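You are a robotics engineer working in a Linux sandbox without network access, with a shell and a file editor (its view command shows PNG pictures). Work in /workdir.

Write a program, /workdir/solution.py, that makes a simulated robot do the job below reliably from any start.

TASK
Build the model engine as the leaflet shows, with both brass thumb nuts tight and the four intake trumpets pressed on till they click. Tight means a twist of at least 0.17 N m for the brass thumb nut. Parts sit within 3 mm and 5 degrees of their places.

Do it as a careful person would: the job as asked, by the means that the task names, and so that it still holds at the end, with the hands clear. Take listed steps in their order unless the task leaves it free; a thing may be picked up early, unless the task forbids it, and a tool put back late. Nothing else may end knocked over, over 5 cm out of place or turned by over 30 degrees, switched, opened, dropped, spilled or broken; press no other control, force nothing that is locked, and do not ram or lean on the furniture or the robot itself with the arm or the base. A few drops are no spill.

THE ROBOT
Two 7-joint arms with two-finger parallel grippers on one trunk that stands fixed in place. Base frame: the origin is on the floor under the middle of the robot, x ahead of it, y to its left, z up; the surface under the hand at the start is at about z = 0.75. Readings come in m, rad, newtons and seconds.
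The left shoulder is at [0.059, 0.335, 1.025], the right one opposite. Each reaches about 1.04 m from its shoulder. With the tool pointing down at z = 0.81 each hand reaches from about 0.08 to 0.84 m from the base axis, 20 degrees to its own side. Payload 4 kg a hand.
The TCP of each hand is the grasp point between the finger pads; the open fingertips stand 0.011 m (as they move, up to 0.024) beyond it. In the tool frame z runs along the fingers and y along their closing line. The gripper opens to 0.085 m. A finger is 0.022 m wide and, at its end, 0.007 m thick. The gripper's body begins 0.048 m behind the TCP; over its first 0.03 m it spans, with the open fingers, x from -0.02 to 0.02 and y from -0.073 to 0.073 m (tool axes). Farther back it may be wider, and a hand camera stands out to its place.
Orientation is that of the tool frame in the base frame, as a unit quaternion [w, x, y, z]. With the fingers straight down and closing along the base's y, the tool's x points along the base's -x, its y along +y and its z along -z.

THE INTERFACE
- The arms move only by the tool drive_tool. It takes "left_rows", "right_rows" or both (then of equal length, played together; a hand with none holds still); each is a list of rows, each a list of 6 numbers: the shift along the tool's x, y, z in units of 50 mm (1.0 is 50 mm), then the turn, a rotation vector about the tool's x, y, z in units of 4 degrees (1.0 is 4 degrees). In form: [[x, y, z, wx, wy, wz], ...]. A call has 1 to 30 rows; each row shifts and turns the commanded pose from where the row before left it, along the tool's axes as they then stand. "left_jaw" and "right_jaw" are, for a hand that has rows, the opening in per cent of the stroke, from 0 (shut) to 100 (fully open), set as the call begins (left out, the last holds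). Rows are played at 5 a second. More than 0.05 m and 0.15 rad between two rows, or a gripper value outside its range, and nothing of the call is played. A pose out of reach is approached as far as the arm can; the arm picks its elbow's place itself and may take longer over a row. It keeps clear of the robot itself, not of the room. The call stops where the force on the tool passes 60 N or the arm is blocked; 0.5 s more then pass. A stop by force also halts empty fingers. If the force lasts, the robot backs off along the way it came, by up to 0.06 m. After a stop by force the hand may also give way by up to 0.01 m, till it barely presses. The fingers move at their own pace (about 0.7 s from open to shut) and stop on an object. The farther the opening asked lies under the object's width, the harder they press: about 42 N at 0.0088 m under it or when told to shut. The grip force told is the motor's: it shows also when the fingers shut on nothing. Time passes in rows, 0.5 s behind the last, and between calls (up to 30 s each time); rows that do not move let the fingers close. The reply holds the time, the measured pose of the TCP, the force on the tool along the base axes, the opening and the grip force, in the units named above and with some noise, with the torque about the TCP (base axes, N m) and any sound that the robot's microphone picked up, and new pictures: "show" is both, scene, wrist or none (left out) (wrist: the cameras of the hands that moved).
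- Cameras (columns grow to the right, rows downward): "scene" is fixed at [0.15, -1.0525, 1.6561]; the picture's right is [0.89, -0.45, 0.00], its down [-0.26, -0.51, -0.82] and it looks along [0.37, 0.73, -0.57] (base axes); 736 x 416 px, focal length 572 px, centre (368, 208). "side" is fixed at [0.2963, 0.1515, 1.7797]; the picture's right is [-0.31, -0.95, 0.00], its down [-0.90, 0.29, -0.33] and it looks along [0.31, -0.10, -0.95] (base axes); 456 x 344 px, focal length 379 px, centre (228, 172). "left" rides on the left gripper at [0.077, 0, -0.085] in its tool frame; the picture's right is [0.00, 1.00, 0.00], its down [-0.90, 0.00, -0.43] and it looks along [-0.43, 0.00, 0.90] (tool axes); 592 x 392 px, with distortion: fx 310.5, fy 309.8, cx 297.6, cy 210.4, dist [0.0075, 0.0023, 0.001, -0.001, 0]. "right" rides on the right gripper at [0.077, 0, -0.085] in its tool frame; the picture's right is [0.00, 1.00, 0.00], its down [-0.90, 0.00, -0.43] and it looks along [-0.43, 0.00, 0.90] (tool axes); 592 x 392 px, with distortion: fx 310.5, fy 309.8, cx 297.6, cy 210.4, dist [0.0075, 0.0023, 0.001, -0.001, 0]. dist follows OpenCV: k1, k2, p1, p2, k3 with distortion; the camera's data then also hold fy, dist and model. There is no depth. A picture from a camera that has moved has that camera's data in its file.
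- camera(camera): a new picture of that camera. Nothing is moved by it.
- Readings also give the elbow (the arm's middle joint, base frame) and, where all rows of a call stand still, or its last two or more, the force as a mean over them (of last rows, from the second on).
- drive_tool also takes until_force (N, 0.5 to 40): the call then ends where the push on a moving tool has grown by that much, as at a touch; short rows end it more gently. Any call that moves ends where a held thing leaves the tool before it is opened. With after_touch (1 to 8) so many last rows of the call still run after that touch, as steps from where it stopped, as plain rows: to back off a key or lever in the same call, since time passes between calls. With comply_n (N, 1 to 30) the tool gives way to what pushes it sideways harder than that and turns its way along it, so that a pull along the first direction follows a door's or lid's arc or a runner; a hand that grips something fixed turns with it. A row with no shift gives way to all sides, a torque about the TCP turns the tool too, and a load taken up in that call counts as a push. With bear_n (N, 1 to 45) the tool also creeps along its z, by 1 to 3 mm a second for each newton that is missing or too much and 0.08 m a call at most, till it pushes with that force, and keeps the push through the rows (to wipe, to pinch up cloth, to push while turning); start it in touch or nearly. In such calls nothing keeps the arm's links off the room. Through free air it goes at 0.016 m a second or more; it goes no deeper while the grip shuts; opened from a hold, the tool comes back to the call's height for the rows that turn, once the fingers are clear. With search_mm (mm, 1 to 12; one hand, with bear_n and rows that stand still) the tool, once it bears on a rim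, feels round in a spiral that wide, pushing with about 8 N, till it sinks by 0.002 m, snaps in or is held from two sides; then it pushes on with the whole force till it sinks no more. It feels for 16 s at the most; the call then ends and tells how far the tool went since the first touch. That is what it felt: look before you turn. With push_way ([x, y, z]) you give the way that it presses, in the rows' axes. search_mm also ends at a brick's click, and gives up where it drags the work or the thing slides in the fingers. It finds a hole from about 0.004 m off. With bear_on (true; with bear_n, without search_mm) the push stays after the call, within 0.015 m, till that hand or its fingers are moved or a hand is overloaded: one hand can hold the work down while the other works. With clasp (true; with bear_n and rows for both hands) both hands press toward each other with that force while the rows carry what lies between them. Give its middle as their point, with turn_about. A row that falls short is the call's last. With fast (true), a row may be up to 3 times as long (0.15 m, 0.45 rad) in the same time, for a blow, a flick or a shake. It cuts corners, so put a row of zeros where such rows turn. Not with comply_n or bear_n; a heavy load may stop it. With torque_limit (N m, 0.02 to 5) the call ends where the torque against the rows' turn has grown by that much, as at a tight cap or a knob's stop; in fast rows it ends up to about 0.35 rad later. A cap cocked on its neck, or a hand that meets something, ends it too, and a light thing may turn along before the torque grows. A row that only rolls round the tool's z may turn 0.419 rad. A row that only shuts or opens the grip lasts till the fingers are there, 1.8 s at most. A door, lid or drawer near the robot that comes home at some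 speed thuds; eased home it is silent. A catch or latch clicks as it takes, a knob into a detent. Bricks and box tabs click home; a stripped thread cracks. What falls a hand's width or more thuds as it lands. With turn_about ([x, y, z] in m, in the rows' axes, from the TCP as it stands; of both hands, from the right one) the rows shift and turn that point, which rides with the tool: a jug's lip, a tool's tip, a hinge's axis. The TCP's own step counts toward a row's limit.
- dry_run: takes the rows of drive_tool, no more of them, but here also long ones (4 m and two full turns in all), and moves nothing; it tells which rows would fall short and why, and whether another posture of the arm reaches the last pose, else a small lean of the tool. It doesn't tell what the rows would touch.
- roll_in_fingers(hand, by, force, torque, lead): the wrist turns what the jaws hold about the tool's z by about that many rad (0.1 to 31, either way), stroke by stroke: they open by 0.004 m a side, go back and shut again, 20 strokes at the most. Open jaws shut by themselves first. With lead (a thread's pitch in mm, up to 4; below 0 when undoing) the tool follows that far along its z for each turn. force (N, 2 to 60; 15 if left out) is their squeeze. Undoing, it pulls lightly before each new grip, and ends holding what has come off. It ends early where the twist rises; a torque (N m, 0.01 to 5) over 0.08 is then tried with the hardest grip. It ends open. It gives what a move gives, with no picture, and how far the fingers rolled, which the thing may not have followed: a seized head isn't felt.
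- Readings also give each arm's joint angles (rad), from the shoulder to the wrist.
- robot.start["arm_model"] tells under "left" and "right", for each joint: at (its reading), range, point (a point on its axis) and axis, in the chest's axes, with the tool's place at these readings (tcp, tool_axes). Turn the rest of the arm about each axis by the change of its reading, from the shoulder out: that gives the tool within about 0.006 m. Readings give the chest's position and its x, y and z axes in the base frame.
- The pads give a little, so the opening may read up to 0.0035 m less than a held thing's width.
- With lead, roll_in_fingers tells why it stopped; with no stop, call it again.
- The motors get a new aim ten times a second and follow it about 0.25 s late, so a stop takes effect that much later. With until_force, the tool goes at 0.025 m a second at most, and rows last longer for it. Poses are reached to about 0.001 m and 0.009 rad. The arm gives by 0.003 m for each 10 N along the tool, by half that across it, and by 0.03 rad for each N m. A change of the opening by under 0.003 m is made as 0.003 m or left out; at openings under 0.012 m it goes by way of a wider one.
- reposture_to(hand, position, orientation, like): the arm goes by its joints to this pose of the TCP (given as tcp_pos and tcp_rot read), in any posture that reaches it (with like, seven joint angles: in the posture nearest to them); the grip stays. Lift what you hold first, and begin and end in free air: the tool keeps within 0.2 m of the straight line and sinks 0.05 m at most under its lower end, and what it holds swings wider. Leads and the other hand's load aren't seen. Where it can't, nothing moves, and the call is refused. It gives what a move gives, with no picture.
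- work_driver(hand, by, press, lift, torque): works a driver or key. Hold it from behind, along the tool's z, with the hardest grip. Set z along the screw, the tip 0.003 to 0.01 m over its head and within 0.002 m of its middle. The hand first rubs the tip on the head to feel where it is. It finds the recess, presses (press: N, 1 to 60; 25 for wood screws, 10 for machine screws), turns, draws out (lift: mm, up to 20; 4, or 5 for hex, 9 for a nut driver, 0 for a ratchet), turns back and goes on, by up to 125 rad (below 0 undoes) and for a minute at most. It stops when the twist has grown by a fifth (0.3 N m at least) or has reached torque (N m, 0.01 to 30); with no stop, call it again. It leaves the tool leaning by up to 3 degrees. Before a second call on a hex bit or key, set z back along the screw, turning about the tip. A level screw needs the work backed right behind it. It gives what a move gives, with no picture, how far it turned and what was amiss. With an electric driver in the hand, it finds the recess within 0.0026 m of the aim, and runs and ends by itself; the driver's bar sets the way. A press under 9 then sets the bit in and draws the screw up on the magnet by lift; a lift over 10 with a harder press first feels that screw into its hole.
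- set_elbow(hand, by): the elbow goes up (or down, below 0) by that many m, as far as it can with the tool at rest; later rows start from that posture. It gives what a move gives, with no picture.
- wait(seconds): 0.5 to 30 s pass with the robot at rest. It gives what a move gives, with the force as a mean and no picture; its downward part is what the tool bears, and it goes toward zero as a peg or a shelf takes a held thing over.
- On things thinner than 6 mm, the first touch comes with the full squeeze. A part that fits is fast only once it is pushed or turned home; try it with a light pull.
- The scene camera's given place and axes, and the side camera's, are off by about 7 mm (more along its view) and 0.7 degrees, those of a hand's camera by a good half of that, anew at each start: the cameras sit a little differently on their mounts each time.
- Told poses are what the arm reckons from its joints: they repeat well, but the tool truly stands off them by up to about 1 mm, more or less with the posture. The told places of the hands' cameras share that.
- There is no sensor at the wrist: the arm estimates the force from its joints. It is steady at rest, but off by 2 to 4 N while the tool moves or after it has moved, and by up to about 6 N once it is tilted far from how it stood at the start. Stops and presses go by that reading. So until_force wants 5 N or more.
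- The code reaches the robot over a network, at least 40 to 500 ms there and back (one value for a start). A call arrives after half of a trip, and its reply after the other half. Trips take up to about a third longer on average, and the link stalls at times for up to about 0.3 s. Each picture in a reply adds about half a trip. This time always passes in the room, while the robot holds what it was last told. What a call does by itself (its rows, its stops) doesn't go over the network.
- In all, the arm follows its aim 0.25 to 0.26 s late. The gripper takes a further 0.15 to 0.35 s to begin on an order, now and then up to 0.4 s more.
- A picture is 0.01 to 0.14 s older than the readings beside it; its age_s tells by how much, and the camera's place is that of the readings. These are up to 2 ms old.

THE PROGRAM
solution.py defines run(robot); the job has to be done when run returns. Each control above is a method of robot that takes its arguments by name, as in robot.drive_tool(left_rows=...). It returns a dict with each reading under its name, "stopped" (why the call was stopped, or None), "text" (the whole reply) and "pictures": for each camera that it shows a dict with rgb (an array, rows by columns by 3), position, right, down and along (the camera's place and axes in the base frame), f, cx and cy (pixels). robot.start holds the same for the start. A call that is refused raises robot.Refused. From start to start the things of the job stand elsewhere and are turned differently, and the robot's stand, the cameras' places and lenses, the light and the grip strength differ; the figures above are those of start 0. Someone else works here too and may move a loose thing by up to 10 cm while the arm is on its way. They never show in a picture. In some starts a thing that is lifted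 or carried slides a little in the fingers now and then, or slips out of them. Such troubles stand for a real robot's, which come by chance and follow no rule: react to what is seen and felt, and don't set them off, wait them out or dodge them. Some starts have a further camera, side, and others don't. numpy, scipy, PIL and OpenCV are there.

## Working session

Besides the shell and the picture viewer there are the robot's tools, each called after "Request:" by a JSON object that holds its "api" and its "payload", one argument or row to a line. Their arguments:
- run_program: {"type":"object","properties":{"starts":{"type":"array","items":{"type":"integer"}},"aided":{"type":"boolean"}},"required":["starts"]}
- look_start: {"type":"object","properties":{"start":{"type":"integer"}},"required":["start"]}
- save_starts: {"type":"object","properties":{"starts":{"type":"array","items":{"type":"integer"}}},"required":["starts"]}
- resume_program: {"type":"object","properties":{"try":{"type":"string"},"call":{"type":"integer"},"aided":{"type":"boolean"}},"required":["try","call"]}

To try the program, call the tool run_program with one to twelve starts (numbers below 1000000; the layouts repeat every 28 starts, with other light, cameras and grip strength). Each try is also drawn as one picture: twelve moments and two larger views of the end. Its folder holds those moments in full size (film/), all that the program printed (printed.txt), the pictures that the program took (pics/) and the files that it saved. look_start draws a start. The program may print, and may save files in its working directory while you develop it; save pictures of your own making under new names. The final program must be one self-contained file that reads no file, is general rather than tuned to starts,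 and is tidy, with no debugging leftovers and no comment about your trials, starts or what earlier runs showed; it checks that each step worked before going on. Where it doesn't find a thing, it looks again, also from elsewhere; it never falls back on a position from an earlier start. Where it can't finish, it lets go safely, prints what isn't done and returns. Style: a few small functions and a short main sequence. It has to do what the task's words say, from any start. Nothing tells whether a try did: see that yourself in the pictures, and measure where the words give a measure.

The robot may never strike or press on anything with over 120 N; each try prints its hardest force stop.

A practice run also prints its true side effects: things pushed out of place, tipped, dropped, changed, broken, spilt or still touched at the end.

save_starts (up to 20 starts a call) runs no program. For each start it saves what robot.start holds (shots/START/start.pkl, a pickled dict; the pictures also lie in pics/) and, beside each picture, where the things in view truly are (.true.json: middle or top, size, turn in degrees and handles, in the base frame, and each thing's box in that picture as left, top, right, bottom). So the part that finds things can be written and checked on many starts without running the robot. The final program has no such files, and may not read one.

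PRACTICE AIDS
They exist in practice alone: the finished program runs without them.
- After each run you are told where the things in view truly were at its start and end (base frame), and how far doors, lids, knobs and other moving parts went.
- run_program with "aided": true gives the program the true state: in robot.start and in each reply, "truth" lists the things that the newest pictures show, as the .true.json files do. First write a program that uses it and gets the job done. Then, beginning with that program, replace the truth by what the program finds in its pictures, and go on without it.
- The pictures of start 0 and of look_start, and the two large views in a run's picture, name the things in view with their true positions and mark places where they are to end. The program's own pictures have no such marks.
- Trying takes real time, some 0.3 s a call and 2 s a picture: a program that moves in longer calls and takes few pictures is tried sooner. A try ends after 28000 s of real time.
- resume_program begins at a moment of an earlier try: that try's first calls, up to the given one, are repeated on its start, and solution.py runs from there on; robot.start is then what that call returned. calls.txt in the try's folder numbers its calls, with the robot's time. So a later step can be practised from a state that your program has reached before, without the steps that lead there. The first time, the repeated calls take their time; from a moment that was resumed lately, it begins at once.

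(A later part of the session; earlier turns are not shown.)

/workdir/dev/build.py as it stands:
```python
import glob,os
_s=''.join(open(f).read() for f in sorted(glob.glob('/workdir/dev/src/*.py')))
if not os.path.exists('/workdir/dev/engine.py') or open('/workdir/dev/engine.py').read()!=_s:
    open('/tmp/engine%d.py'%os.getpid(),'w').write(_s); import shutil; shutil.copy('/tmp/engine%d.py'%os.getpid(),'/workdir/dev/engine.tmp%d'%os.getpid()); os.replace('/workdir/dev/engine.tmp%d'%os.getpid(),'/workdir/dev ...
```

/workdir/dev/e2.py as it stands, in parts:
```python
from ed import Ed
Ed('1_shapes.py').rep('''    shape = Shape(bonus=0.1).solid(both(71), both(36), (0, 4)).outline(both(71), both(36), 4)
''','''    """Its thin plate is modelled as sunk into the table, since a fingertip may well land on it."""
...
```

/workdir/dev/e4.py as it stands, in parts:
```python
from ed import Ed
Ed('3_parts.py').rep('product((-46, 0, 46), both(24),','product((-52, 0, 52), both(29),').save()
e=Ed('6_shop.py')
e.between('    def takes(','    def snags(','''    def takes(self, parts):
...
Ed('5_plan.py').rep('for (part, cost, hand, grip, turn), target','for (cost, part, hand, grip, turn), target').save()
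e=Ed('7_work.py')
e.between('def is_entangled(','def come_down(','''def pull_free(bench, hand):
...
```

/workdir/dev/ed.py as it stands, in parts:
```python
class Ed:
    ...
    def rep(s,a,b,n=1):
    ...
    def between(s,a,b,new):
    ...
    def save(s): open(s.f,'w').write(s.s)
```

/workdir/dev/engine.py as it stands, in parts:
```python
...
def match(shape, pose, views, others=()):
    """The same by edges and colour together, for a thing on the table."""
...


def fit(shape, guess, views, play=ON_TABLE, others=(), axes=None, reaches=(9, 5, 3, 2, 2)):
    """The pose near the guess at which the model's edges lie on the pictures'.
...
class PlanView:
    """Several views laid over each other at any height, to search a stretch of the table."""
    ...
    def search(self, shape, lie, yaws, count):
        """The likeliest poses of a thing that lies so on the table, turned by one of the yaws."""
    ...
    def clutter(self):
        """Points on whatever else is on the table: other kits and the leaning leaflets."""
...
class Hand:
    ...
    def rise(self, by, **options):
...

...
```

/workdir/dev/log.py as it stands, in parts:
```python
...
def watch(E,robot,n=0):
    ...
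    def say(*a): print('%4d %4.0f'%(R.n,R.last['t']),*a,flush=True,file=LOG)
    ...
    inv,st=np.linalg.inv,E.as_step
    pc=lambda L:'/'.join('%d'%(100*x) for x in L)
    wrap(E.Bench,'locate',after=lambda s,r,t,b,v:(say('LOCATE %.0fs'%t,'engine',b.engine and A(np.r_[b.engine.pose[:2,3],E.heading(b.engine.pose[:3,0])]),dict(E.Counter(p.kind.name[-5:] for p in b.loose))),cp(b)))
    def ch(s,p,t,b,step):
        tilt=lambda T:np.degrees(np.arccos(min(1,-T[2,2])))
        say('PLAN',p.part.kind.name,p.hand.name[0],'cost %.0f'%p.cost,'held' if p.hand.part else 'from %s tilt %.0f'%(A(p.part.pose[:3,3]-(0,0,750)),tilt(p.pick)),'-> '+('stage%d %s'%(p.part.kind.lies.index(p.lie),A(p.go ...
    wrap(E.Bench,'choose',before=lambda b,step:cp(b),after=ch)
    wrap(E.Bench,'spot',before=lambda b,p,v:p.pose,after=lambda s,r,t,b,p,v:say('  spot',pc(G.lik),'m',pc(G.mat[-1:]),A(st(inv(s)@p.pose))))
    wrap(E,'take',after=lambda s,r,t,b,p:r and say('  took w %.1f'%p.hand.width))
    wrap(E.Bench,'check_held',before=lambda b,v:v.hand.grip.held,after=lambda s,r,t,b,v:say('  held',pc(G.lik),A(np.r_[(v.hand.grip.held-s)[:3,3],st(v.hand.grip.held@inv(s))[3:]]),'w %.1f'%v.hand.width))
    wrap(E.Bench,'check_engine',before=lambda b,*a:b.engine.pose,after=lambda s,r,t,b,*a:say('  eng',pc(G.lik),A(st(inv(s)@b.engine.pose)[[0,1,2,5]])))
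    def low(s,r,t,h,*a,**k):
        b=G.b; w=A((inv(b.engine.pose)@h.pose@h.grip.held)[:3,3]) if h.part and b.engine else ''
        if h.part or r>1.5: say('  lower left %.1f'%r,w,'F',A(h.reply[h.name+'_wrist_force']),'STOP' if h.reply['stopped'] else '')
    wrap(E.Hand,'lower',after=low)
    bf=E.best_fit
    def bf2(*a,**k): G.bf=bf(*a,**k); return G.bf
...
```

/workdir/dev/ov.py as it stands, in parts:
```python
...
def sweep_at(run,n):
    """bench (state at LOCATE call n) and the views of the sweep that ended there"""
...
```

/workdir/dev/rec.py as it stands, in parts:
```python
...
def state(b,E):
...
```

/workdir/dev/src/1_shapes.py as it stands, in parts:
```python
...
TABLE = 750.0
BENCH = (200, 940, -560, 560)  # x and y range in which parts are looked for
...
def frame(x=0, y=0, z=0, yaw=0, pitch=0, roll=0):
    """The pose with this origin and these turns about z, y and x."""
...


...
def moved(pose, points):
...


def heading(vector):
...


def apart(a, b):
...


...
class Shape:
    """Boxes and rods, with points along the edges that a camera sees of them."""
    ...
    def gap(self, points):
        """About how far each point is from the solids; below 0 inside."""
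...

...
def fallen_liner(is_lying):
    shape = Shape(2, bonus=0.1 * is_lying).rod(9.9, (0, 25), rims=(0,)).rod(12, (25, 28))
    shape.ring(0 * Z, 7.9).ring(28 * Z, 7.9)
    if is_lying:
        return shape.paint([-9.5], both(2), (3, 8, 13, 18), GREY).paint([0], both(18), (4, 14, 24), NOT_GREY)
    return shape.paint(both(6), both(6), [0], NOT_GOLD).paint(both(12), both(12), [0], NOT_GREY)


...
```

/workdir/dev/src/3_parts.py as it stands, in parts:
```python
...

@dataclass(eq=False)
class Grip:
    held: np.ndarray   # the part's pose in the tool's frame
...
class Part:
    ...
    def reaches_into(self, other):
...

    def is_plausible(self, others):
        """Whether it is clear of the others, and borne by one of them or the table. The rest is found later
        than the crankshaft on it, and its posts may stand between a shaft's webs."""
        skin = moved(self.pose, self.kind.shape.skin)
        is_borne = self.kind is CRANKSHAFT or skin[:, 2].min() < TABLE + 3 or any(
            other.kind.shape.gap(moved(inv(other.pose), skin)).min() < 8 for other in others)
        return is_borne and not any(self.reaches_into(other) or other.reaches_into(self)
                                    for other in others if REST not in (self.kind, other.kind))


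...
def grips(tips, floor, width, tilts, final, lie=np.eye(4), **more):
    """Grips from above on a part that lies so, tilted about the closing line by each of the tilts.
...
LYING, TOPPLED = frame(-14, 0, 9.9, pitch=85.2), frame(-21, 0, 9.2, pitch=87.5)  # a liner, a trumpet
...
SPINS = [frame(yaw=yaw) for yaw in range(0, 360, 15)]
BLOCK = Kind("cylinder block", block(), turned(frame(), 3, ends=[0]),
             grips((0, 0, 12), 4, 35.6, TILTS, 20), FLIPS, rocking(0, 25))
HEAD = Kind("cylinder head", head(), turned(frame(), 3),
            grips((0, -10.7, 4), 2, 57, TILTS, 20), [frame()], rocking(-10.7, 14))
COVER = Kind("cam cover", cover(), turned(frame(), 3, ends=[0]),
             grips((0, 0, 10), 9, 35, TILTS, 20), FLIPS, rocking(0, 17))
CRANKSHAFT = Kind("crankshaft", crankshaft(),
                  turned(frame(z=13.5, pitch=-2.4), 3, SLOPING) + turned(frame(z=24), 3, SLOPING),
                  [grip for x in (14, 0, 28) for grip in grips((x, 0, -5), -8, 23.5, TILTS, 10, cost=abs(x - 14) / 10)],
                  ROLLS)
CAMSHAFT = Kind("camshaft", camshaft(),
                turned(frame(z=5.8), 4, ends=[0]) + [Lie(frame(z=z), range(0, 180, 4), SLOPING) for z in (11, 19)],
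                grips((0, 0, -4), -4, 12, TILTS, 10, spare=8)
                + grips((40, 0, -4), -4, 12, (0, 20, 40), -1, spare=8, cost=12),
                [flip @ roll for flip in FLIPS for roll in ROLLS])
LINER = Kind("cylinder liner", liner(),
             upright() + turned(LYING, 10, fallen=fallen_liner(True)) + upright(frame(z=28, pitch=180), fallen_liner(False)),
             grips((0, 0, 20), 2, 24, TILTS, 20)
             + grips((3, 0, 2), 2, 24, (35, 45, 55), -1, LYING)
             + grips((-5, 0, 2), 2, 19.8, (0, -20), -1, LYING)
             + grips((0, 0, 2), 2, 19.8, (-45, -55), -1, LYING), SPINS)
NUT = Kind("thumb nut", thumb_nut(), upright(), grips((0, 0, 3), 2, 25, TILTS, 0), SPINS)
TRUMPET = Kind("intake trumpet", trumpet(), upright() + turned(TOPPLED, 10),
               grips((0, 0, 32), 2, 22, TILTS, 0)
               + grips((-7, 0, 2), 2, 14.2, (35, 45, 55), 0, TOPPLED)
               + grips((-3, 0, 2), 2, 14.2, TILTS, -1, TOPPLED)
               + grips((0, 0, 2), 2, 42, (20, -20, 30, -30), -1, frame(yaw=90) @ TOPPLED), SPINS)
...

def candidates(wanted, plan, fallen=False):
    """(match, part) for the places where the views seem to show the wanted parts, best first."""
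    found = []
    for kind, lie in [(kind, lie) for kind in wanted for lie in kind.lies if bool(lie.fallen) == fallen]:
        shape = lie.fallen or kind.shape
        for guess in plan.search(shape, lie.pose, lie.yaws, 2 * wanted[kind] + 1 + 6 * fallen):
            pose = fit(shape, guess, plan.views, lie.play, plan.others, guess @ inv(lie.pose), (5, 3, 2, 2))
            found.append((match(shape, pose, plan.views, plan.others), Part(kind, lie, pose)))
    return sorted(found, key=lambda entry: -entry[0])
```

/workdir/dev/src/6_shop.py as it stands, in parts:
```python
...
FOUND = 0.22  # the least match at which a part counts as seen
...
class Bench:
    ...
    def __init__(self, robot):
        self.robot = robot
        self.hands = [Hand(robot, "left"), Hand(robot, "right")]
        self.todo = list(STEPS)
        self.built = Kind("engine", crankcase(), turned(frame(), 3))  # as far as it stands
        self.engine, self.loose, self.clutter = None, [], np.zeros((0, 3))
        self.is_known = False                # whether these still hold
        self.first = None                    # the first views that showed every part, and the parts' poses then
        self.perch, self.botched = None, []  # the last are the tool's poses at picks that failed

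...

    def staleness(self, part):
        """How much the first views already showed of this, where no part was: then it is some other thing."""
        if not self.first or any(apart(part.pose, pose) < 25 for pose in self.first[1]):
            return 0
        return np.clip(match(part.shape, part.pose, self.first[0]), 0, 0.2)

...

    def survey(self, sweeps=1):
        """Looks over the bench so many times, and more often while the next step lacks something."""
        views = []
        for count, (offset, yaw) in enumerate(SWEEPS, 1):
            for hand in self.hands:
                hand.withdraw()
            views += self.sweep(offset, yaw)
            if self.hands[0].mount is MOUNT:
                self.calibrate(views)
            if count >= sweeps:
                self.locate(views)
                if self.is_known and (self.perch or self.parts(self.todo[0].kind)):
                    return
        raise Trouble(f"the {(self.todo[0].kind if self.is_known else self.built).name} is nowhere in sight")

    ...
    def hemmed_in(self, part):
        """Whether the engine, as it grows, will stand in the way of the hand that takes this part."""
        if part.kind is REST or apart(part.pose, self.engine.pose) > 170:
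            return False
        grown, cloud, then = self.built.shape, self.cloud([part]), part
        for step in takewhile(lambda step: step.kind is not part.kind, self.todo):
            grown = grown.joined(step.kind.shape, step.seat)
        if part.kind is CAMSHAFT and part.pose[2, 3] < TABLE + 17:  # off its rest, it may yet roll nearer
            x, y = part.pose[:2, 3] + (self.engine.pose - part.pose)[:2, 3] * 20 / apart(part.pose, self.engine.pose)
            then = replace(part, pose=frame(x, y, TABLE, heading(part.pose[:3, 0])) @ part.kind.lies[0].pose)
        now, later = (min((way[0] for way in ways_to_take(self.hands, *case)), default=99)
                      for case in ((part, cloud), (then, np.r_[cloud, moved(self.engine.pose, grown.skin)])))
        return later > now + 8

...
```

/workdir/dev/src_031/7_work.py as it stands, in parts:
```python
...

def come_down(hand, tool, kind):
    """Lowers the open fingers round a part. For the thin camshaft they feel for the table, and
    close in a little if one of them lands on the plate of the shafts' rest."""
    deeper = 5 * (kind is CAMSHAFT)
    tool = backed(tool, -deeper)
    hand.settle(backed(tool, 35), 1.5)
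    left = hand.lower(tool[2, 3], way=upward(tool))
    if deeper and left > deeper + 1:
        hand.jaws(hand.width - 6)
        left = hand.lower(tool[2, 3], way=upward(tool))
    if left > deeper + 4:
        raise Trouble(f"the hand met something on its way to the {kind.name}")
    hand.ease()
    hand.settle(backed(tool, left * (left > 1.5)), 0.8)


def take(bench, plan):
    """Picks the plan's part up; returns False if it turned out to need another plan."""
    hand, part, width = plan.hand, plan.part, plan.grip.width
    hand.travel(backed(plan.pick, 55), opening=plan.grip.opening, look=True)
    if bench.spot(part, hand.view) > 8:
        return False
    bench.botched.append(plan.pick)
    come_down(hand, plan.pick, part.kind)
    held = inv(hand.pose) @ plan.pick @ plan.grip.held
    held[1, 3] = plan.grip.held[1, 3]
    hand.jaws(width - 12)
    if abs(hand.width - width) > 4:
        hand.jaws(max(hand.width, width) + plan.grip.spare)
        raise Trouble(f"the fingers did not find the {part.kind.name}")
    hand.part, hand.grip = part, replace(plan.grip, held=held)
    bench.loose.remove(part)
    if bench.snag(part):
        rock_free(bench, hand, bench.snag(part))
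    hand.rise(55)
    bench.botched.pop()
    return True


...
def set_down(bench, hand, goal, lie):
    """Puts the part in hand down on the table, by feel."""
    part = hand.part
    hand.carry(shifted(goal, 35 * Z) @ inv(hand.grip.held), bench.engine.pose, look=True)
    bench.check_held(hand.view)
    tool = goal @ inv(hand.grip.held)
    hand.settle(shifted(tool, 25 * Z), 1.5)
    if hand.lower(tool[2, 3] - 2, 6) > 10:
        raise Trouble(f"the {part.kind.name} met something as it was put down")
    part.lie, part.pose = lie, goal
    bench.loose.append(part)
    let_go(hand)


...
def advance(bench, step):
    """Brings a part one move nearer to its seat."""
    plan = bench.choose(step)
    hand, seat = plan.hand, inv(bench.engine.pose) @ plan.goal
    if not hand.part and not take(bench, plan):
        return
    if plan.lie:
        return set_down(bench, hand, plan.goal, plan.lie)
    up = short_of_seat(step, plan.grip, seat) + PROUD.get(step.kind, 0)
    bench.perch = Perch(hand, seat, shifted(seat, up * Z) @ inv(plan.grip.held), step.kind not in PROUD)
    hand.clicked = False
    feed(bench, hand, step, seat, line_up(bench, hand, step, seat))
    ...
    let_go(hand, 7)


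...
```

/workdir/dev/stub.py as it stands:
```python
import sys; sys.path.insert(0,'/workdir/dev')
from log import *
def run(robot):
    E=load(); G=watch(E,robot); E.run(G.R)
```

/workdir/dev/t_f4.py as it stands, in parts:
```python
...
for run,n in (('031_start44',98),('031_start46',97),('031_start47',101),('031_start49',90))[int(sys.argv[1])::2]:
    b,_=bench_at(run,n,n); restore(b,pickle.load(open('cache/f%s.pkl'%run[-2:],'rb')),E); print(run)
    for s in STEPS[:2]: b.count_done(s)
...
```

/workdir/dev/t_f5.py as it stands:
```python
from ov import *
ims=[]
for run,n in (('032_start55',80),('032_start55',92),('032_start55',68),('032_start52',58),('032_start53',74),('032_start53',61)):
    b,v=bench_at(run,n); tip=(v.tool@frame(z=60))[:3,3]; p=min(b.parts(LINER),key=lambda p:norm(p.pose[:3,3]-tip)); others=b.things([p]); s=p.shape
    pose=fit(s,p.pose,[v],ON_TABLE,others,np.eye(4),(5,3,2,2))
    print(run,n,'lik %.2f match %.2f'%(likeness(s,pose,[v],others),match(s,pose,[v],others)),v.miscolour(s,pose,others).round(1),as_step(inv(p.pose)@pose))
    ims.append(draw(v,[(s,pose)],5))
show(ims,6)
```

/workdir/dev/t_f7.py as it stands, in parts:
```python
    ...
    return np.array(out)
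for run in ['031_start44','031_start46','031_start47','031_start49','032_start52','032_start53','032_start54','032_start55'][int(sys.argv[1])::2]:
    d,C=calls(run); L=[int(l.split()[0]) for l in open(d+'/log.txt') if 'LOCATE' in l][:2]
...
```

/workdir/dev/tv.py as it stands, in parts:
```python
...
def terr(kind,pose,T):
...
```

```bash
cd /workdir/dev; python - <<'E'
from ed import Ed
Ed('1_shapes.py').rep("Shape(2, bonus=0.1 * is_lying)","Shape(2, bonus=0.1 if is_lying else -0.14)").save()
e=Ed('3_parts.py')
e.between("    def is_plausible(","@dataclass(eq=False)\nclass Step",'''    def is_clear_of(self, others):
        """The posts of the shafts' rest may stand between a shaft's webs, so they do not count."""
        return not any(self.reaches_into(other) or other.reaches_into(self)
                       for other in others if REST not in (self.kind, other.kind))

    def floats(self, others):
        """Whether neither the table nor one of the others bears it."""
        skin = moved(self.pose, self.kind.shape.skin)
        return skin[:, 2].min() > TABLE + 3 and all(
            other.kind.shape.gap(moved(inv(other.pose), skin)).min() > 8 for other in others)


''')
e.rep('''             + grips((0, 0, 2), 2, 19.8, (-45, -55), -1, LYING), SPINS)''','''             + grips((0, 0, 2), 2, 19.8, (-45, -55), -1, LYING)
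             + grips((0, 0, 2), 2, 28, (0, -20, 20), -1, frame(yaw=90) @ LYING), SPINS)''')
e.between("def candidates(",None,'''def candidates(wanted, plan, known=(), may_fall=False):
    """(match, part) for the places where the views seem to show the wanted parts, best first."""
    found = []
    for kind, lie in [(kind, lie) for kind in wanted for lie in kind.lies if may_fall or not lie.fallen]:
        shape = lie.fallen or kind.shape
        guesses = plan.search(shape, lie.pose, lie.yaws, 2 * wanted[kind] + (6 if lie.fallen else 2))
        for guess in guesses + [part.pose for part in known if part.lie is lie]:
            pose = fit(shape, guess, plan.views, lie.play, plan.others, frame(yaw=heading(guess[:3, 0])), (5, 3, 2, 2))
            found.append((match(shape, pose, plan.views, plan.others), Part(kind, lie, pose)))
    return sorted(found, key=lambda entry: -entry[0])
''')
e.save()
e=Ed('6_shop.py')
e.rep("and the parts' poses then","and the things in them")
e.between("    def staleness(self, part):","    def survey(self",'''    def doubt(self, part, found):
        """What speaks against a find: a camshaft in mid-air, or a look-alike that the first views showed there."""
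        doubt = 0.15 * (part.kind is CAMSHAFT and part.floats(found))
        if self.first and all(apart(part.pose, pose) > 25 for _, pose in self.first[1]):
            doubt += np.clip(match(part.shape, part.pose, *self.first), 0, 1 if part.lie.fallen else 0.2)
        return doubt

    def locate(self, views):
        """Finds the engine and the loose parts in the views, the large ones first."""
        wanted = Counter([self.built, REST] + [step.kind for step in self.todo])
        wanted -= Counter(hand.part.kind for hand in self.hands if hand.part)
        found, shapes = [], []
        for kinds in ((self.built, BLOCK, COVER), (HEAD,), (CRANKSHAFT,), (REST,), (CAMSHAFT, TRUMPET, LINER, NUT)):
            plan = PlanView(views, BENCH, list(shapes))
            rated = candidates({kind: wanted[kind] for kind in kinds if wanted[kind]}, plan, self.loose, bool(self.first))
            rated = [(score - self.doubt(part, found), part) for score, part in rated if score > FOUND]
            for score, part in sorted(rated, key=lambda entry: -entry[0]):
                if wanted[part.kind] and score > FOUND and part.is_clear_of(found):
                    found.append(part)
                    shapes.append((part.kind.shape, part.pose))
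                    wanted[part.kind] -= 1
        if not self.first and set(+wanted) <= {REST}:
            self.first = list(views), shapes
        self.is_known = not wanted[self.built]
        self.engine = next((part for part in found if part.kind is self.built), self.engine)
        self.loose = [part for part in found if part.kind is not self.built]
        self.clutter = PlanView(views, BENCH, shapes).clutter()

''')
e.save()
e=Ed('7_work.py')
e.rep('''    bench.botched.append(plan.pick)
    come_down''','''    come_down''')
e.rep('''    hand.part, hand.grip = part, replace(plan.grip, held=held)
''','''    hand.part, hand.grip, part.pose = part, replace(plan.grip, held=held), part.pose @ plan.turn
''')
e.rep('''    hand.rise(55)
    bench.botched.pop()
    return True
''','''    hand.rise(55)
''')
e.rep('''    """Picks the plan's part up; returns False if it turned out to need another plan."""''','''    """Picks the plan's part up, unless it has moved so far that it needs another plan."""''')
e.rep('''> 8:
        return False
''','''> 8:
        return
''')
e.rep('''    if not hand.part and not take(bench, plan):
        return
''','''    if not hand.part:
        bench.botched.append(plan.pick)
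        take(bench, plan)
        bench.botched.pop()
    if not hand.part:
        return
''')
e.rep("    part.lie, part.pose = lie, goal\n","    part.lie, part.pose = lie, max(goal @ part.kind.twins, key=lambda pose: pose[2, :3] @ lie.pose[2, :3])\n")
e.save()
Ed('./log.py').rep("after=lambda s,r,t,b,p:r and say('  took","after=lambda s,r,t,b,p:p.hand.part and say('  took").save()
E
cat > t_f3.py <<'E'
from ov import *
for run,n in (('031_start44',98),('031_start46',97),('031_start47',101),('031_start49',90),('032_start52',55),('032_start53',58),('032_start54',55),('032_start55',89))[int(sys.argv[1])::2]:
    b,V0,T=sweep_at(run,8); b.loose=[]; t0=time.time(); b.locate(V0); print(run,'first',bool(b.first),'%.0fs'%(time.time()-t0),len(b.loose))
    b2,V,T=sweep_at(run,n); b2.first=b.first; b2.loose=b.loose; t0=time.time(); b2.locate(V); print('  %.0fs'%(time.time()-t0),Counter(p.kind.name[-5:] for p in b2.loose))
    for p in b2.loose:
        if p.kind is REST: continue
        d,a,t=terr(p.kind,p.pose,T)
        if p.kind is LINER or norm(d)>3: print('    ',p.kind.name,p.kind.lies.index(p.lie),p.pose[:2,3].round(),'err %.1f'%norm(d),t and t['tilt'])
    pickle.dump(state(b2,E),open('cache/f%s.pkl'%run[-2:],'wb'))
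E
python build.py; python t_f3.py 0 > /tmp/o0 & python t_f3.py 1 > /tmp/o1; wait; cat /tmp/o0 /tmp/o1; python t_f5.py
```

```text
031_start44 first True 46s 16
  54s Counter({'umpet': 4, 'liner': 4, 'b nut': 2, 'block': 1, 'cover': 1, ' head': 1, 'shaft': 1, ' rest': 1})
     cylinder liner 2 [551. 275.] err 1.0 85
     cylinder liner 0 [398. 126.] err 0.7 0
     cylinder liner 2 [377.  28.] err 0.8 85
     cylinder liner 2 [394. 207.] err 0.4 85
031_start47 first True 48s 16
  57s Counter({'umpet': 4, 'liner': 3, 'shaft': 2, 'b nut': 2, 'cover': 1, ' head': 1, ' rest': 1})
     cylinder liner 2 [358. 188.] err 0.9 85
     cylinder liner 2 [379. 112.] err 0.7 85
     cylinder liner 3 [439.  76.] err 0.8 180
032_start52 first True 51s 16
  46s Counter({'umpet': 4, 'liner': 4, 'b nut': 2, 'cover': 1, ' head': 1, ' rest': 1, 'shaft': 1})
     cylinder liner 2 [460. 109.] err 0.5 85
     cylinder liner 0 [359. 131.] err 1.0 0
     cylinder liner 3 [374.  -3.] err 0.5 180
     cylinder liner 0 [444. 411.] err 0.7 0
     intake trumpet 1 [444. -38.] err 4.7 88
032_start54 first True 46s 16
  53s Counter({'umpet': 4, 'liner': 4, 'shaft': 2, 'b nut': 2, 'block': 1, 'cover': 1, ' head': 1, ' rest': 1})
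     cylinder liner 0 [460. 163.] err 1.3 0
     cylinder liner 0 [527.  37.] err 1.2 0
     cylinder liner 3 [335.  45.] err 1.3 180
     cylinder liner 0 [874. 190.] err 1.7 0
     intake trumpet 2 [ 583. -320.] err 3.1 88
031_start46 first True 45s 16
  53s Counter({'umpet': 4, 'liner': 4, 'shaft': 2, 'b nut': 2, 'block': 1, 'cover': 1, ' head': 1, ' rest': 1})
     cylinder liner 1 [384.  43.] err 0.8 85
     cylinder liner 2 [391. 124.] err 0.7 85
     cylinder liner 0 [406. 213.] err 1.0 0
     cylinder liner 2 [407.  26.] err 1.0 85
031_start49 first True 47s 16
  56s Counter({'liner': 4, 'umpet': 3, 'b nut': 2, 'block': 1, 'cover': 1, ' head': 1, 'shaft': 1, ' rest': 1})
     cylinder liner 1 [505. 113.] err 0.6 85
     cylinder liner 1 [410. 199.] err 2.7 85
     cylinder liner 0 [ 379. -103.] err 0.7 0
     cylinder liner 0 [ 583. -196.] err 0.6 0
032_start53 first True 50s 16
  43s Counter({'umpet': 4, 'liner': 4, 'b nut': 2, 'cover': 1, ' head': 1, ' rest': 1, 'shaft': 1})
     cylinder liner 2 [509. 226.] err 0.1 85
     cylinder liner 0 [846. 164.] err 0.5 0
     cylinder liner 0 [393.  28.] err 0.4 0
     cylinder liner 2 [ 482. -147.] err 1.4 85
032_start55 first True 48s 16
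  42s Counter({'umpet': 4, 'liner': 4, 'b nut': 2, 'cover': 1, ' head': 1, ' rest': 1, 'shaft': 1})
     cylinder liner 2 [411. 175.] err 0.7 85
     cylinder liner 0 [461.  44.] err 0.8 0
     cylinder liner 0 [388. -65.] err 1.0 0
     cylinder liner 0 [416. 284.] err 0.5 0
032_start55 80 lik 0.21 match 0.31 [0.  0.  0.  0.  0.1 0.1 0.1 0.1 0.  0.  0.  0.  0.  0. ] [-0.18 -0.03 -2.07  1.49  0.   -0.13]
032_start55 92 lik 0.37 match 0.47 [0.  0.  0.  0.  0.1 0.1 0.1 0.1 0.  0.  0.  0.  0.  0. ] [-0.06 -0.2  -0.83  0.41 -0.   -0.03]
032_start55 68 lik 0.57 match 0.60 [0.  0.  0.  0.  0.4 0.3 0.3 0.3 0.  0.  0.  0.  0.  0. ] [ 0.06  0.21  0.53  1.07  0.   -0.09]
032_start52 58 lik 0.57 match 0.63 [0.  0.  0.  0.  0.3 0.2 0.2 0.2 0.  0.  0.  0.  0.  0. ] [ 0.06  0.99  0.23  0.62 -0.   -0.05]
032_start53 74 lik 0.31 match 0.28 [0.2 0.3 0.3 0.3 0.4 0.4 0.4 0.4 0.  0.  0.  0.  0.  0. ] [ 0.09  0.98  0.94  1.43  0.   -0.12]
032_start53 61 lik 0.53 match 0.60 [0.1 0.1 0.1 0.2 0.1 0.1 0.  0.1 0.  0.  0.  0.  0.  0. ] [-0.02 -0.08 -0.47  0.13 -0.   -0.01]
```

```bash
cd /workdir/dev; python build.py; cp stub.py ../solution.py; cp -r src src_033; timeout 500 python t_mock.py 2>&1 | tail -5
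```

```text
right 6 [496.7  44.3 858.8] {'show': 'none', 'until_force': 8}
right 2 [496.7  44.3 855.3] {'show': 'none'}
right 2 [496.6  44.1 885.3] {'show': 'none'}
right 2 [498.6  43.8 918.8] {'right_jaw': 43.376318874560376, 'show': 'wrist'}
T list.remove(x): x not in list
```

Request:
{"api": "run_program", "payload": {
  "starts": [72,74,75,77,80,81,82,83,59,62,76,73]
}}

```text
start 72: the simulator could not run this start; take another

start 74: the simulator could not run this start; take another

start 75: the program ran to its end; ended at 1281 s after 439 calls; force stops 0; side effects: none; picture: runs/033_start75/film.png
truly, at the start (base frame, m): engine crankcase middle [0.595, 0.02, 0.82], turned -90.0 degrees; crankshaft middle [0.744, 0.039, 0.775], turned -90.0 degrees; cylinder block middle [0.569, 0.266, 0.77], turned -91.0 degrees; cylinder liner middle [0.639, 0.197, 0.764], turned 133.0 degrees; cylinder liner middle [0.378, 0.207, 0.764], turned 99.0 degrees; cylinder liner middle [0.481, 0.019, 0.764], turned -20.0 degrees; cylinder liner middle [0.447, 0.228, 0.764], turned -12.0 degrees; cylinder head middle [0.545, -0.196, 0.767], turned 107.0 degrees; camshaft middle [0.707, 0.04, 0.769], turned -90.0 degrees; cam cover middle [0.691, 0.303, 0.762], turned 20.0 degrees; brass thumb nut middle [0.681, -0.169, 0.757], turned -82.0 degrees; brass thumb nut middle [0.706, -0.12, 0.757], turned 23.0 degrees; intake trumpet middle [0.703, -0.216, 0.76], turned 90.0 degrees; intake trumpet middle [0.421, -0.005, 0.76], turned 49.0 degrees; intake trumpet middle [0.688, -0.071, 0.76], turned 98.0 degrees; intake trumpet middle [0.77, -0.23, 0.76], turned 155.0 degrees
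truly, at the end (base frame, m): engine crankcase middle [0.595, 0.02, 0.82], turned -90.0 degrees; crankshaft middle [0.594, 0.02, 0.789], turned -90.0 degrees; cylinder block middle [0.595, 0.02, 0.814], turned -90.0 degrees; cylinder liner middle [0.594, -0.022, 0.82], turned 102.0 degrees; cylinder liner middle [0.595, 0.062, 0.82], turned 52.0 degrees; cylinder liner middle [0.594, 0.006, 0.82], turned 1.0 degrees; cylinder liner middle [0.595, 0.034, 0.82], turned -42.0 degrees; cylinder head middle [0.584, 0.02, 0.85], turned -90.0 degrees; camshaft middle [0.595, 0.02, 0.864], turned -90.0 degrees; cam cover middle [0.595, 0.02, 0.866], turned 90.0 degrees; brass thumb nut middle [0.605, 0.088, 0.885], turned -68.0 degrees; brass thumb nut middle [0.585, -0.048, 0.885], turned 17.0 degrees; intake trumpet middle [0.566, 0.034, 0.875], turned 151.0 degrees; intake trumpet middle [0.566, 0.062, 0.875], turned 59.0 degrees; intake trumpet middle [0.566, -0.022, 0.875], turned 41.0 degrees; intake trumpet middle [0.566, 0.006, 0.875], turned 29.0 degrees

start 77: the program ran to its end; ended at 1441 s after 477 calls; force stops 0; side effects: none; picture: runs/033_start77/film.png
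truly, at the start (base frame, m): engine crankcase middle [0.616, -0.068, 0.82], turned -87.0 degrees; crankshaft middle [0.744, -0.076, 0.775], turned -87.0 degrees; cylinder block middle [0.588, 0.142, 0.77], turned -89.0 degrees; cylinder liner middle [0.372, 0.02, 0.764], turned 150.0 degrees; cylinder liner middle [0.646, 0.085, 0.764], turned 131.0 degrees; cylinder liner middle [0.68, -0.225, 0.764], turned 120.0 degrees; cylinder liner middle [0.654, 0.169, 0.764], turned 28.0 degrees; cylinder head middle [0.484, -0.261, 0.767], turned 112.0 degrees; camshaft middle [0.501, -0.111, 0.757], turned -67.0 degrees; cam cover middle [0.796, 0.183, 0.762], turned -178.0 degrees; brass thumb nut middle [0.697, -0.416, 0.757], turned -168.0 degrees; brass thumb nut middle [0.68, -0.357, 0.757], turned -163.0 degrees; intake trumpet middle [0.639, -0.303, 0.76], turned -79.0 degrees; intake trumpet middle [0.612, -0.394, 0.76], turned -163.0 degrees; intake trumpet middle [0.733, -0.356, 0.76], turned -165.0 degrees; intake trumpet middle [0.746, -0.28, 0.76], turned 30.0 degrees
truly, at the end (base frame, m): engine crankcase middle [0.615, -0.068, 0.82], turned -87.0 degrees; crankshaft middle [0.615, -0.07, 0.789], turned -87.0 degrees; cylinder block middle [0.615, -0.068, 0.814], turned 93.0 degrees; cylinder liner middle [0.613, -0.026, 0.82], turned 92.0 degrees; cylinder liner middle [0.616, -0.082, 0.82], turned 161.0 degrees; cylinder liner middle [0.614, -0.054, 0.82], turned 109.0 degrees; cylinder liner middle [0.617, -0.11, 0.82], turned 46.0 degrees; cylinder head middle [0.605, -0.069, 0.85], turned -87.0 degrees; camshaft middle [0.615, -0.069, 0.864], turned -87.0 degrees; cam cover middle [0.615, -0.068, 0.866], turned 93.0 degrees; brass thumb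 nut middle [0.609, -0.137, 0.885], turned -160.0 degrees; brass thumb nut middle [0.622, 0.0, 0.885], turned -145.0 degrees; intake trumpet middle [0.587, -0.084, 0.875], turned 125.0 degrees; intake trumpet middle [0.586, -0.056, 0.875], turned -162.0 degrees; intake trumpet middle [0.584, -0.028, 0.875], turned -178.0 degrees; intake trumpet middle [0.588, -0.112, 0.875], turned 48.0 degrees

start 80: the simulator could not run this start; take another

start 81: the program ran to its end; ended at 1204 s after 407 calls; force stops 0; side effects: none; picture: runs/033_start81/film.png
truly, at the start (base frame, m): engine crankcase middle [0.598, -0.068, 0.82], turned 93.0 degrees; crankshaft middle [0.733, -0.177, 0.775], turned -92.0 degrees; cylinder block middle [0.491, 0.132, 0.77], turned -167.0 degrees; cylinder liner middle [0.423, 0.252, 0.764], turned -59.0 degrees; cylinder liner middle [0.648, 0.128, 0.764], turned -7.0 degrees; cylinder liner middle [0.543, -0.223, 0.764], turned 54.0 degrees; cylinder liner middle [0.846, 0.164, 0.764], turned -112.0 degrees; cylinder head middle [0.537, -0.291, 0.767], turned -176.0 degrees; camshaft middle [0.696, -0.175, 0.769], turned -92.0 degrees; cam cover middle [0.697, 0.09, 0.762], turned -90.0 degrees; brass thumb nut middle [0.837, -0.354, 0.757], turned -6.0 degrees; brass thumb nut middle [0.754, -0.433, 0.757], turned -26.0 degrees; intake trumpet middle [0.649, -0.337, 0.76], turned -17.0 degrees; intake trumpet middle [0.457, -0.035, 0.76], turned 55.0 degrees; intake trumpet middle [0.41, -0.172, 0.76], turned 40.0 degrees; intake trumpet middle [0.477, -0.192, 0.76], turned -172.0 degrees
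truly, at the end (base frame, m): engine crankcase middle [0.598, -0.068, 0.82], turned 93.0 degrees; crankshaft middle [0.598, -0.069, 0.789], turned 93.0 degrees; cylinder block middle [0.598, -0.068, 0.814], turned 93.0 degrees; cylinder liner middle [0.599, -0.083, 0.82], turned -10.0 degrees; cylinder liner middle [0.597, -0.054, 0.82], turned -27.0 degrees; cylinder liner middle [0.601, -0.11, 0.82], turned 34.0 degrees; cylinder liner middle [0.596, -0.026, 0.82], turned 157.0 degrees; cylinder head middle [0.608, -0.068, 0.85], turned 93.0 degrees; camshaft middle [0.598, -0.069, 0.864], turned -87.0 degrees; cam cover middle [0.598, -0.068, 0.866], turned -87.0 degrees; brass thumb nut middle [0.604, 0.0, 0.885], turned 61.0 degrees; brass thumb nut middle [0.592, -0.137, 0.885], turned -21.0 degrees; intake trumpet middle [0.629, -0.109, 0.875], turned 19.0 degrees; intake trumpet middle [0.624, -0.025, 0.875], turned 48.0 degrees; intake trumpet middle [0.626, -0.053, 0.875], turned 33.0 degrees; intake trumpet middle [0.628, -0.081, 0.875], turned -160.0 degrees

start 82: the simulator could not run this start; take another

start 83: the program did not end by itself; ended at 17 s after 8 calls; force stops 0; side effects: none; picture: runs/033_start83/film.png
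truly, at the start (base frame, m): engine crankcase middle [0.573, 0.014, 0.82], turned -94.0 degrees; crankshaft middle [0.731, 0.029, 0.775], turned -86.0 degrees; cylinder block middle [0.541, 0.213, 0.77], turned 96.0 degrees; cylinder liner middle [0.608, 0.294, 0.764], turned -4.0 degrees; cylinder liner middle [0.437, 0.124, 0.764], turned -70.0 degrees; cylinder liner middle [0.608, 0.167, 0.764], turned -37.0 degrees; cylinder liner middle [0.46, 0.044, 0.764], turned -80.0 degrees; cylinder head middle [0.6, -0.219, 0.767], turned -72.0 degrees; camshaft middle [0.667, -0.037, 0.756], turned 90.0 degrees; cam cover middle [0.748, 0.247, 0.762], turned 93.0 degrees; brass thumb nut middle [0.747, -0.1, 0.757], turned -49.0 degrees; brass thumb nut middle [0.698, -0.12, 0.757], turned 6.0 degrees; intake trumpet middle [0.823, -0.303, 0.76], turned 29.0 degrees; intake trumpet middle [0.756, -0.175, 0.76], turned 114.0 degrees; intake trumpet middle [0.451, -0.044, 0.76], turned 77.0 degrees; intake trumpet middle [0.765, -0.267, 0.76], turned 9.0 degrees
truly, at the end (base frame, m): engine crankcase middle [0.573, 0.014, 0.82], turned -94.0 degrees; crankshaft middle [0.731, 0.029, 0.775], turned -86.0 degrees; cylinder block middle [0.541, 0.213, 0.77], turned 96.0 degrees; cylinder liner middle [0.608, 0.294, 0.764], turned -4.0 degrees; cylinder liner middle [0.437, 0.124, 0.764], turned -70.0 degrees; cylinder liner middle [0.608, 0.167, 0.764], turned -37.0 degrees; cylinder liner middle [0.46, 0.044, 0.764], turned -80.0 degrees; cylinder head middle [0.6, -0.219, 0.767], turned -72.0 degrees; camshaft middle [0.667, -0.037, 0.756], turned 90.0 degrees; cam cover middle [0.748, 0.247, 0.762], turned 93.0 degrees; brass thumb nut middle [0.747, -0.1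, 0.757], turned -49.0 degrees; brass thumb nut middle [0.698, -0.12, 0.757], turned 6.0 degrees; intake trumpet middle [0.823, -0.303, 0.76], turned 29.0 degrees; intake trumpet middle [0.756, -0.175, 0.76], turned 114.0 degrees; intake trumpet middle [0.451, -0.044, 0.76], turned 77.0 degrees; intake trumpet middle [0.765, -0.267, 0.76], turned 9.0 degrees

start 59: the simulator could not run this start; take another

start 62: the simulator could not run this start; take another

start 76: the program ran to its end; ended at 1559 s after 534 calls; force stops 0; side effects: none; picture: runs/033_start76/film.png
truly, at the start (base frame, m): engine crankcase middle [0.51, -0.142, 0.82], turned 4.0 degrees; crankshaft middle [0.71, -0.082, 0.775], turned -90.0 degrees; cylinder block middle [0.47, 0.115, 0.77], turned 122.0 degrees; cylinder liner middle [0.64, 0.118, 0.764], turned -49.0 degrees; cylinder liner middle [0.741, 0.132, 0.764], turned 5.0 degrees; cylinder liner middle [0.651, 0.048, 0.764], turned -106.0 degrees; cylinder liner middle [0.652, -0.202, 0.764], turned -13.0 degrees; cylinder head middle [0.46, -0.298, 0.767], turned -162.0 degrees; camshaft middle [0.642, -0.116, 0.756], turned 88.0 degrees; cam cover middle [0.761, 0.218, 0.762], turned 12.0 degrees; brass thumb nut middle [0.688, -0.336, 0.757], turned 83.0 degrees; brass thumb nut middle [0.694, -0.256, 0.757], turned -35.0 degrees; intake trumpet middle [0.749, -0.253, 0.76], turned 160.0 degrees; intake trumpet middle [0.851, -0.338, 0.76], turned -100.0 degrees; intake trumpet middle [0.712, -0.423, 0.76], turned 129.0 degrees; intake trumpet middle [0.599, -0.304, 0.76], turned 98.0 degrees
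truly, at the end (base frame, m): engine crankcase middle [0.51, -0.142, 0.82], turned 4.0 degrees; crankshaft middle [0.51, -0.142, 0.789], turned 4.0 degrees; cylinder block middle [0.51, -0.142, 0.814], turned 4.0 degrees; cylinder liner middle [0.496, -0.143, 0.82], turned -64.0 degrees; cylinder liner middle [0.551, -0.139, 0.82], turned 49.0 degrees; cylinder liner middle [0.524, -0.141, 0.82], turned -26.0 degrees; cylinder liner middle [0.468, -0.145, 0.82], turned 17.0 degrees; cylinder head middle [0.511, -0.153, 0.85], turned 4.0 degrees; camshaft middle [0.511, -0.143, 0.864], turned -176.0 degrees; cam cover middle [0.51, -0.143, 0.866], turned 4.0 degrees; brass thumb nut middle [0.441, -0.136, 0.885], turned 68.0 degrees; brass thumb nut middle [0.578, -0.148, 0.885], turned -45.0 degrees; intake trumpet middle [0.554, -0.169, 0.875], turned 91.0 degrees; intake trumpet middle [0.47, -0.174, 0.875], turned -160.0 degrees; intake trumpet middle [0.526, -0.171, 0.875], turned 79.0 degrees; intake trumpet middle [0.498, -0.172, 0.875], turned 123.0 degrees

start 73: the simulator could not run this start; take another
```

```bash
cd /workdir/runs; ls -d 033*; for r in 72 74 80 82 83 59 62 73; do echo == $r; ls -la 033_start$r 2>/dev/null | head -12; tail -3 033_start$r/log.txt 033_start$r/printed.txt 2>/dev/null | cut -c1-200; done; free -m; cat /sys/fs/cgroup/memory.max /sys/fs/cgroup/memory.events /sys/fs/cgroup/memory.peak 2>/dev/null; df -h /workdir /tmp; du -sh /workdir/runs; dmesg 2>/dev/null | tail -5
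```

```text
033_start59
033_start62
033_start72
033_start73
033_start74
033_start75
033_start76
033_start77
033_start80
033_start81
033_start82
033_start83
== 72
total 5016
drwxr-xr-x  4 agent agent    4096 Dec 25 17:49 .
drwxr-xr-x 84 agent agent    4096 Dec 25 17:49 ..
drwxr-xr-x  2 agent agent    4096 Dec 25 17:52 .link
-rw-r--r--  1 agent agent 5035499 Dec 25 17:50 calls.pkl
-rw-r--r--  1 agent agent   75231 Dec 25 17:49 engine_used.py
-rw-r--r--  1 agent agent       0 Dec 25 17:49 log.txt
drwxr-xr-x  2 agent agent    4096 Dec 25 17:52 pics
-rw-r--r--  1 agent agent       0 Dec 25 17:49 printed.txt
-rw-r--r--  1 agent agent     123 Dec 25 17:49 solution.py
== 74
total 4924
drwxr-xr-x  4 agent agent    4096 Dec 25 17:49 .
drwxr-xr-x 84 agent agent    4096 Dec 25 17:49 ..
drwxr-xr-x  2 agent agent    4096 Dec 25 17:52 .link
-rw-r--r--  1 agent agent 4940291 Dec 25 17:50 calls.pkl
-rw-r--r--  1 agent agent   75231 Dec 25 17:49 engine_used.py
-rw-r--r--  1 agent agent       0 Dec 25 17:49 log.txt
drwxr-xr-x  2 agent agent    4096 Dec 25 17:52 pics
-rw-r--r--  1 agent agent       0 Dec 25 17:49 printed.txt
-rw-r--r--  1 agent agent     123 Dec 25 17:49 solution.py
== 80
total 4772
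drwxr-xr-x  4 agent agent    4096 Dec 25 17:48 .
drwxr-xr-x 84 agent agent    4096 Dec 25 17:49 ..
drwxr-xr-x  2 agent agent    4096 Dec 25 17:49 .link
-rw-r--r--  1 agent agent 4784968 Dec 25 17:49 calls.pkl
-rw-r--r--  1 agent agent   75231 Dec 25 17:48 engine_used.py
-rw-r--r--  1 agent agent       0 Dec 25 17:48 log.txt
drwxr-xr-x  2 agent agent    4096 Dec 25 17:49 pics
-rw-r--r--  1 agent agent       0 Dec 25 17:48 printed.txt
-rw-r--r--  1 agent agent     123 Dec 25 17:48 solution.py
== 82
total 4856
drwxr-xr-x  4 agent agent    4096 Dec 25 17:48 .
drwxr-xr-x 84 agent agent    4096 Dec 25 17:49 ..
drwxr-xr-x  2 agent agent    4096 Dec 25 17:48 .link
-rw-r--r--  1 agent agent 4870494 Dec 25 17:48 calls.pkl
-rw-r--r--  1 agent agent   75231 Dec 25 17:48 engine_used.py
-rw-r--r--  1 agent agent       0 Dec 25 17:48 log.txt
drwxr-xr-x  2 agent agent    4096 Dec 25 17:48 pics
-rw-r--r--  1 agent agent       0 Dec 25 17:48 printed.txt
-rw-r--r--  1 agent agent     123 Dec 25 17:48 solution.py
== 83
total 5372
drwxr-xr-x  4 agent agent    4096 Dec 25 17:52 .
drwxr-xr-x 84 agent agent    4096 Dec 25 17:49 ..
-rw-r--r--  1 agent agent 4232786 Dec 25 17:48 calls.pkl
-rw-r--r--  1 agent agent     156 Jan  1  1970 calls.txt
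-rw-r--r--  1 agent agent   75231 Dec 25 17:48 engine_used.py
drwxr-xr-x  2 agent agent    4096 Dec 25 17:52 film
-rw-r--r--  1 agent agent 1163114 Jan  1  1970 film.png
-rw-r--r--  1 agent agent       0 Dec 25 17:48 log.txt
drwxr-xr-x  2 agent agent    4096 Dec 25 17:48 pics
-rw-r--r--  1 agent agent       0 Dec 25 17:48 printed.txt
-rw-r--r--  1 agent agent     123 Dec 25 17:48 solution.py
== 59
total 4564
drwxr-xr-x  4 agent agent    4096 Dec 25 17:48 .
drwxr-xr-x 84 agent agent    4096 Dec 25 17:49 ..
drwxr-xr-x  2 agent agent    4096 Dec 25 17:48 .link
-rw-r--r--  1 agent agent 4574385 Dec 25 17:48 calls.pkl
-rw-r--r--  1 agent agent   75231 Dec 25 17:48 engine_used.py
-rw-r--r--  1 agent agent       0 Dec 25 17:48 log.txt
drwxr-xr-x  2 agent agent    4096 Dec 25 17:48 pics
-rw-r--r--  1 agent agent       0 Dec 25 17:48 printed.txt
-rw-r--r--  1 agent agent     123 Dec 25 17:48 solution.py
== 62
total 4848
drwxr-xr-x  4 agent agent    4096 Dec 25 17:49 .
drwxr-xr-x 84 agent agent    4096 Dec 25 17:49 ..
drwxr-xr-x  2 agent agent    4096 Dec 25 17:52 .link
-rw-r--r--  1 agent agent 4864415 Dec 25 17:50 calls.pkl
-rw-r--r--  1 agent agent   75231 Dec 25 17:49 engine_used.py
-rw-r--r--  1 agent agent       0 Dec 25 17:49 log.txt
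drwxr-xr-x  2 agent agent    4096 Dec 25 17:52 pics
-rw-r--r--  1 agent agent       0 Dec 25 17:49 printed.txt
-rw-r--r--  1 agent agent     123 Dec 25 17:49 solution.py
== 73
total 4208
drwxr-xr-x  4 agent agent    4096 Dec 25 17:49 .
drwxr-xr-x 84 agent agent    4096 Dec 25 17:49 ..
drwxr-xr-x  2 agent agent    4096 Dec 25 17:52 .link
-rw-r--r--  1 agent agent 4210643 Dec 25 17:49 calls.pkl
-rw-r--r--  1 agent agent   75231 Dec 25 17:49 engine_used.py
-rw-r--r--  1 agent agent       0 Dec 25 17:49 log.txt
drwxr-xr-x  2 agent agent    4096 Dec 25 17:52 pics
-rw-r--r--  1 agent agent       0 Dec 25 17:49 printed.txt
-rw-r--r--  1 agent agent     123 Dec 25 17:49 solution.py
               total        used        free      shared  buff/cache   available
Mem:            3984         364        3529          13         319        3619
Swap:              0           0           0
Filesystem      Size  Used Avail Use% Mounted on
/dev/vda        252G  5.5G   76G   7% /
/dev/vda        252G  5.5G   76G   7% /
3.9G	/workdir/runs
```

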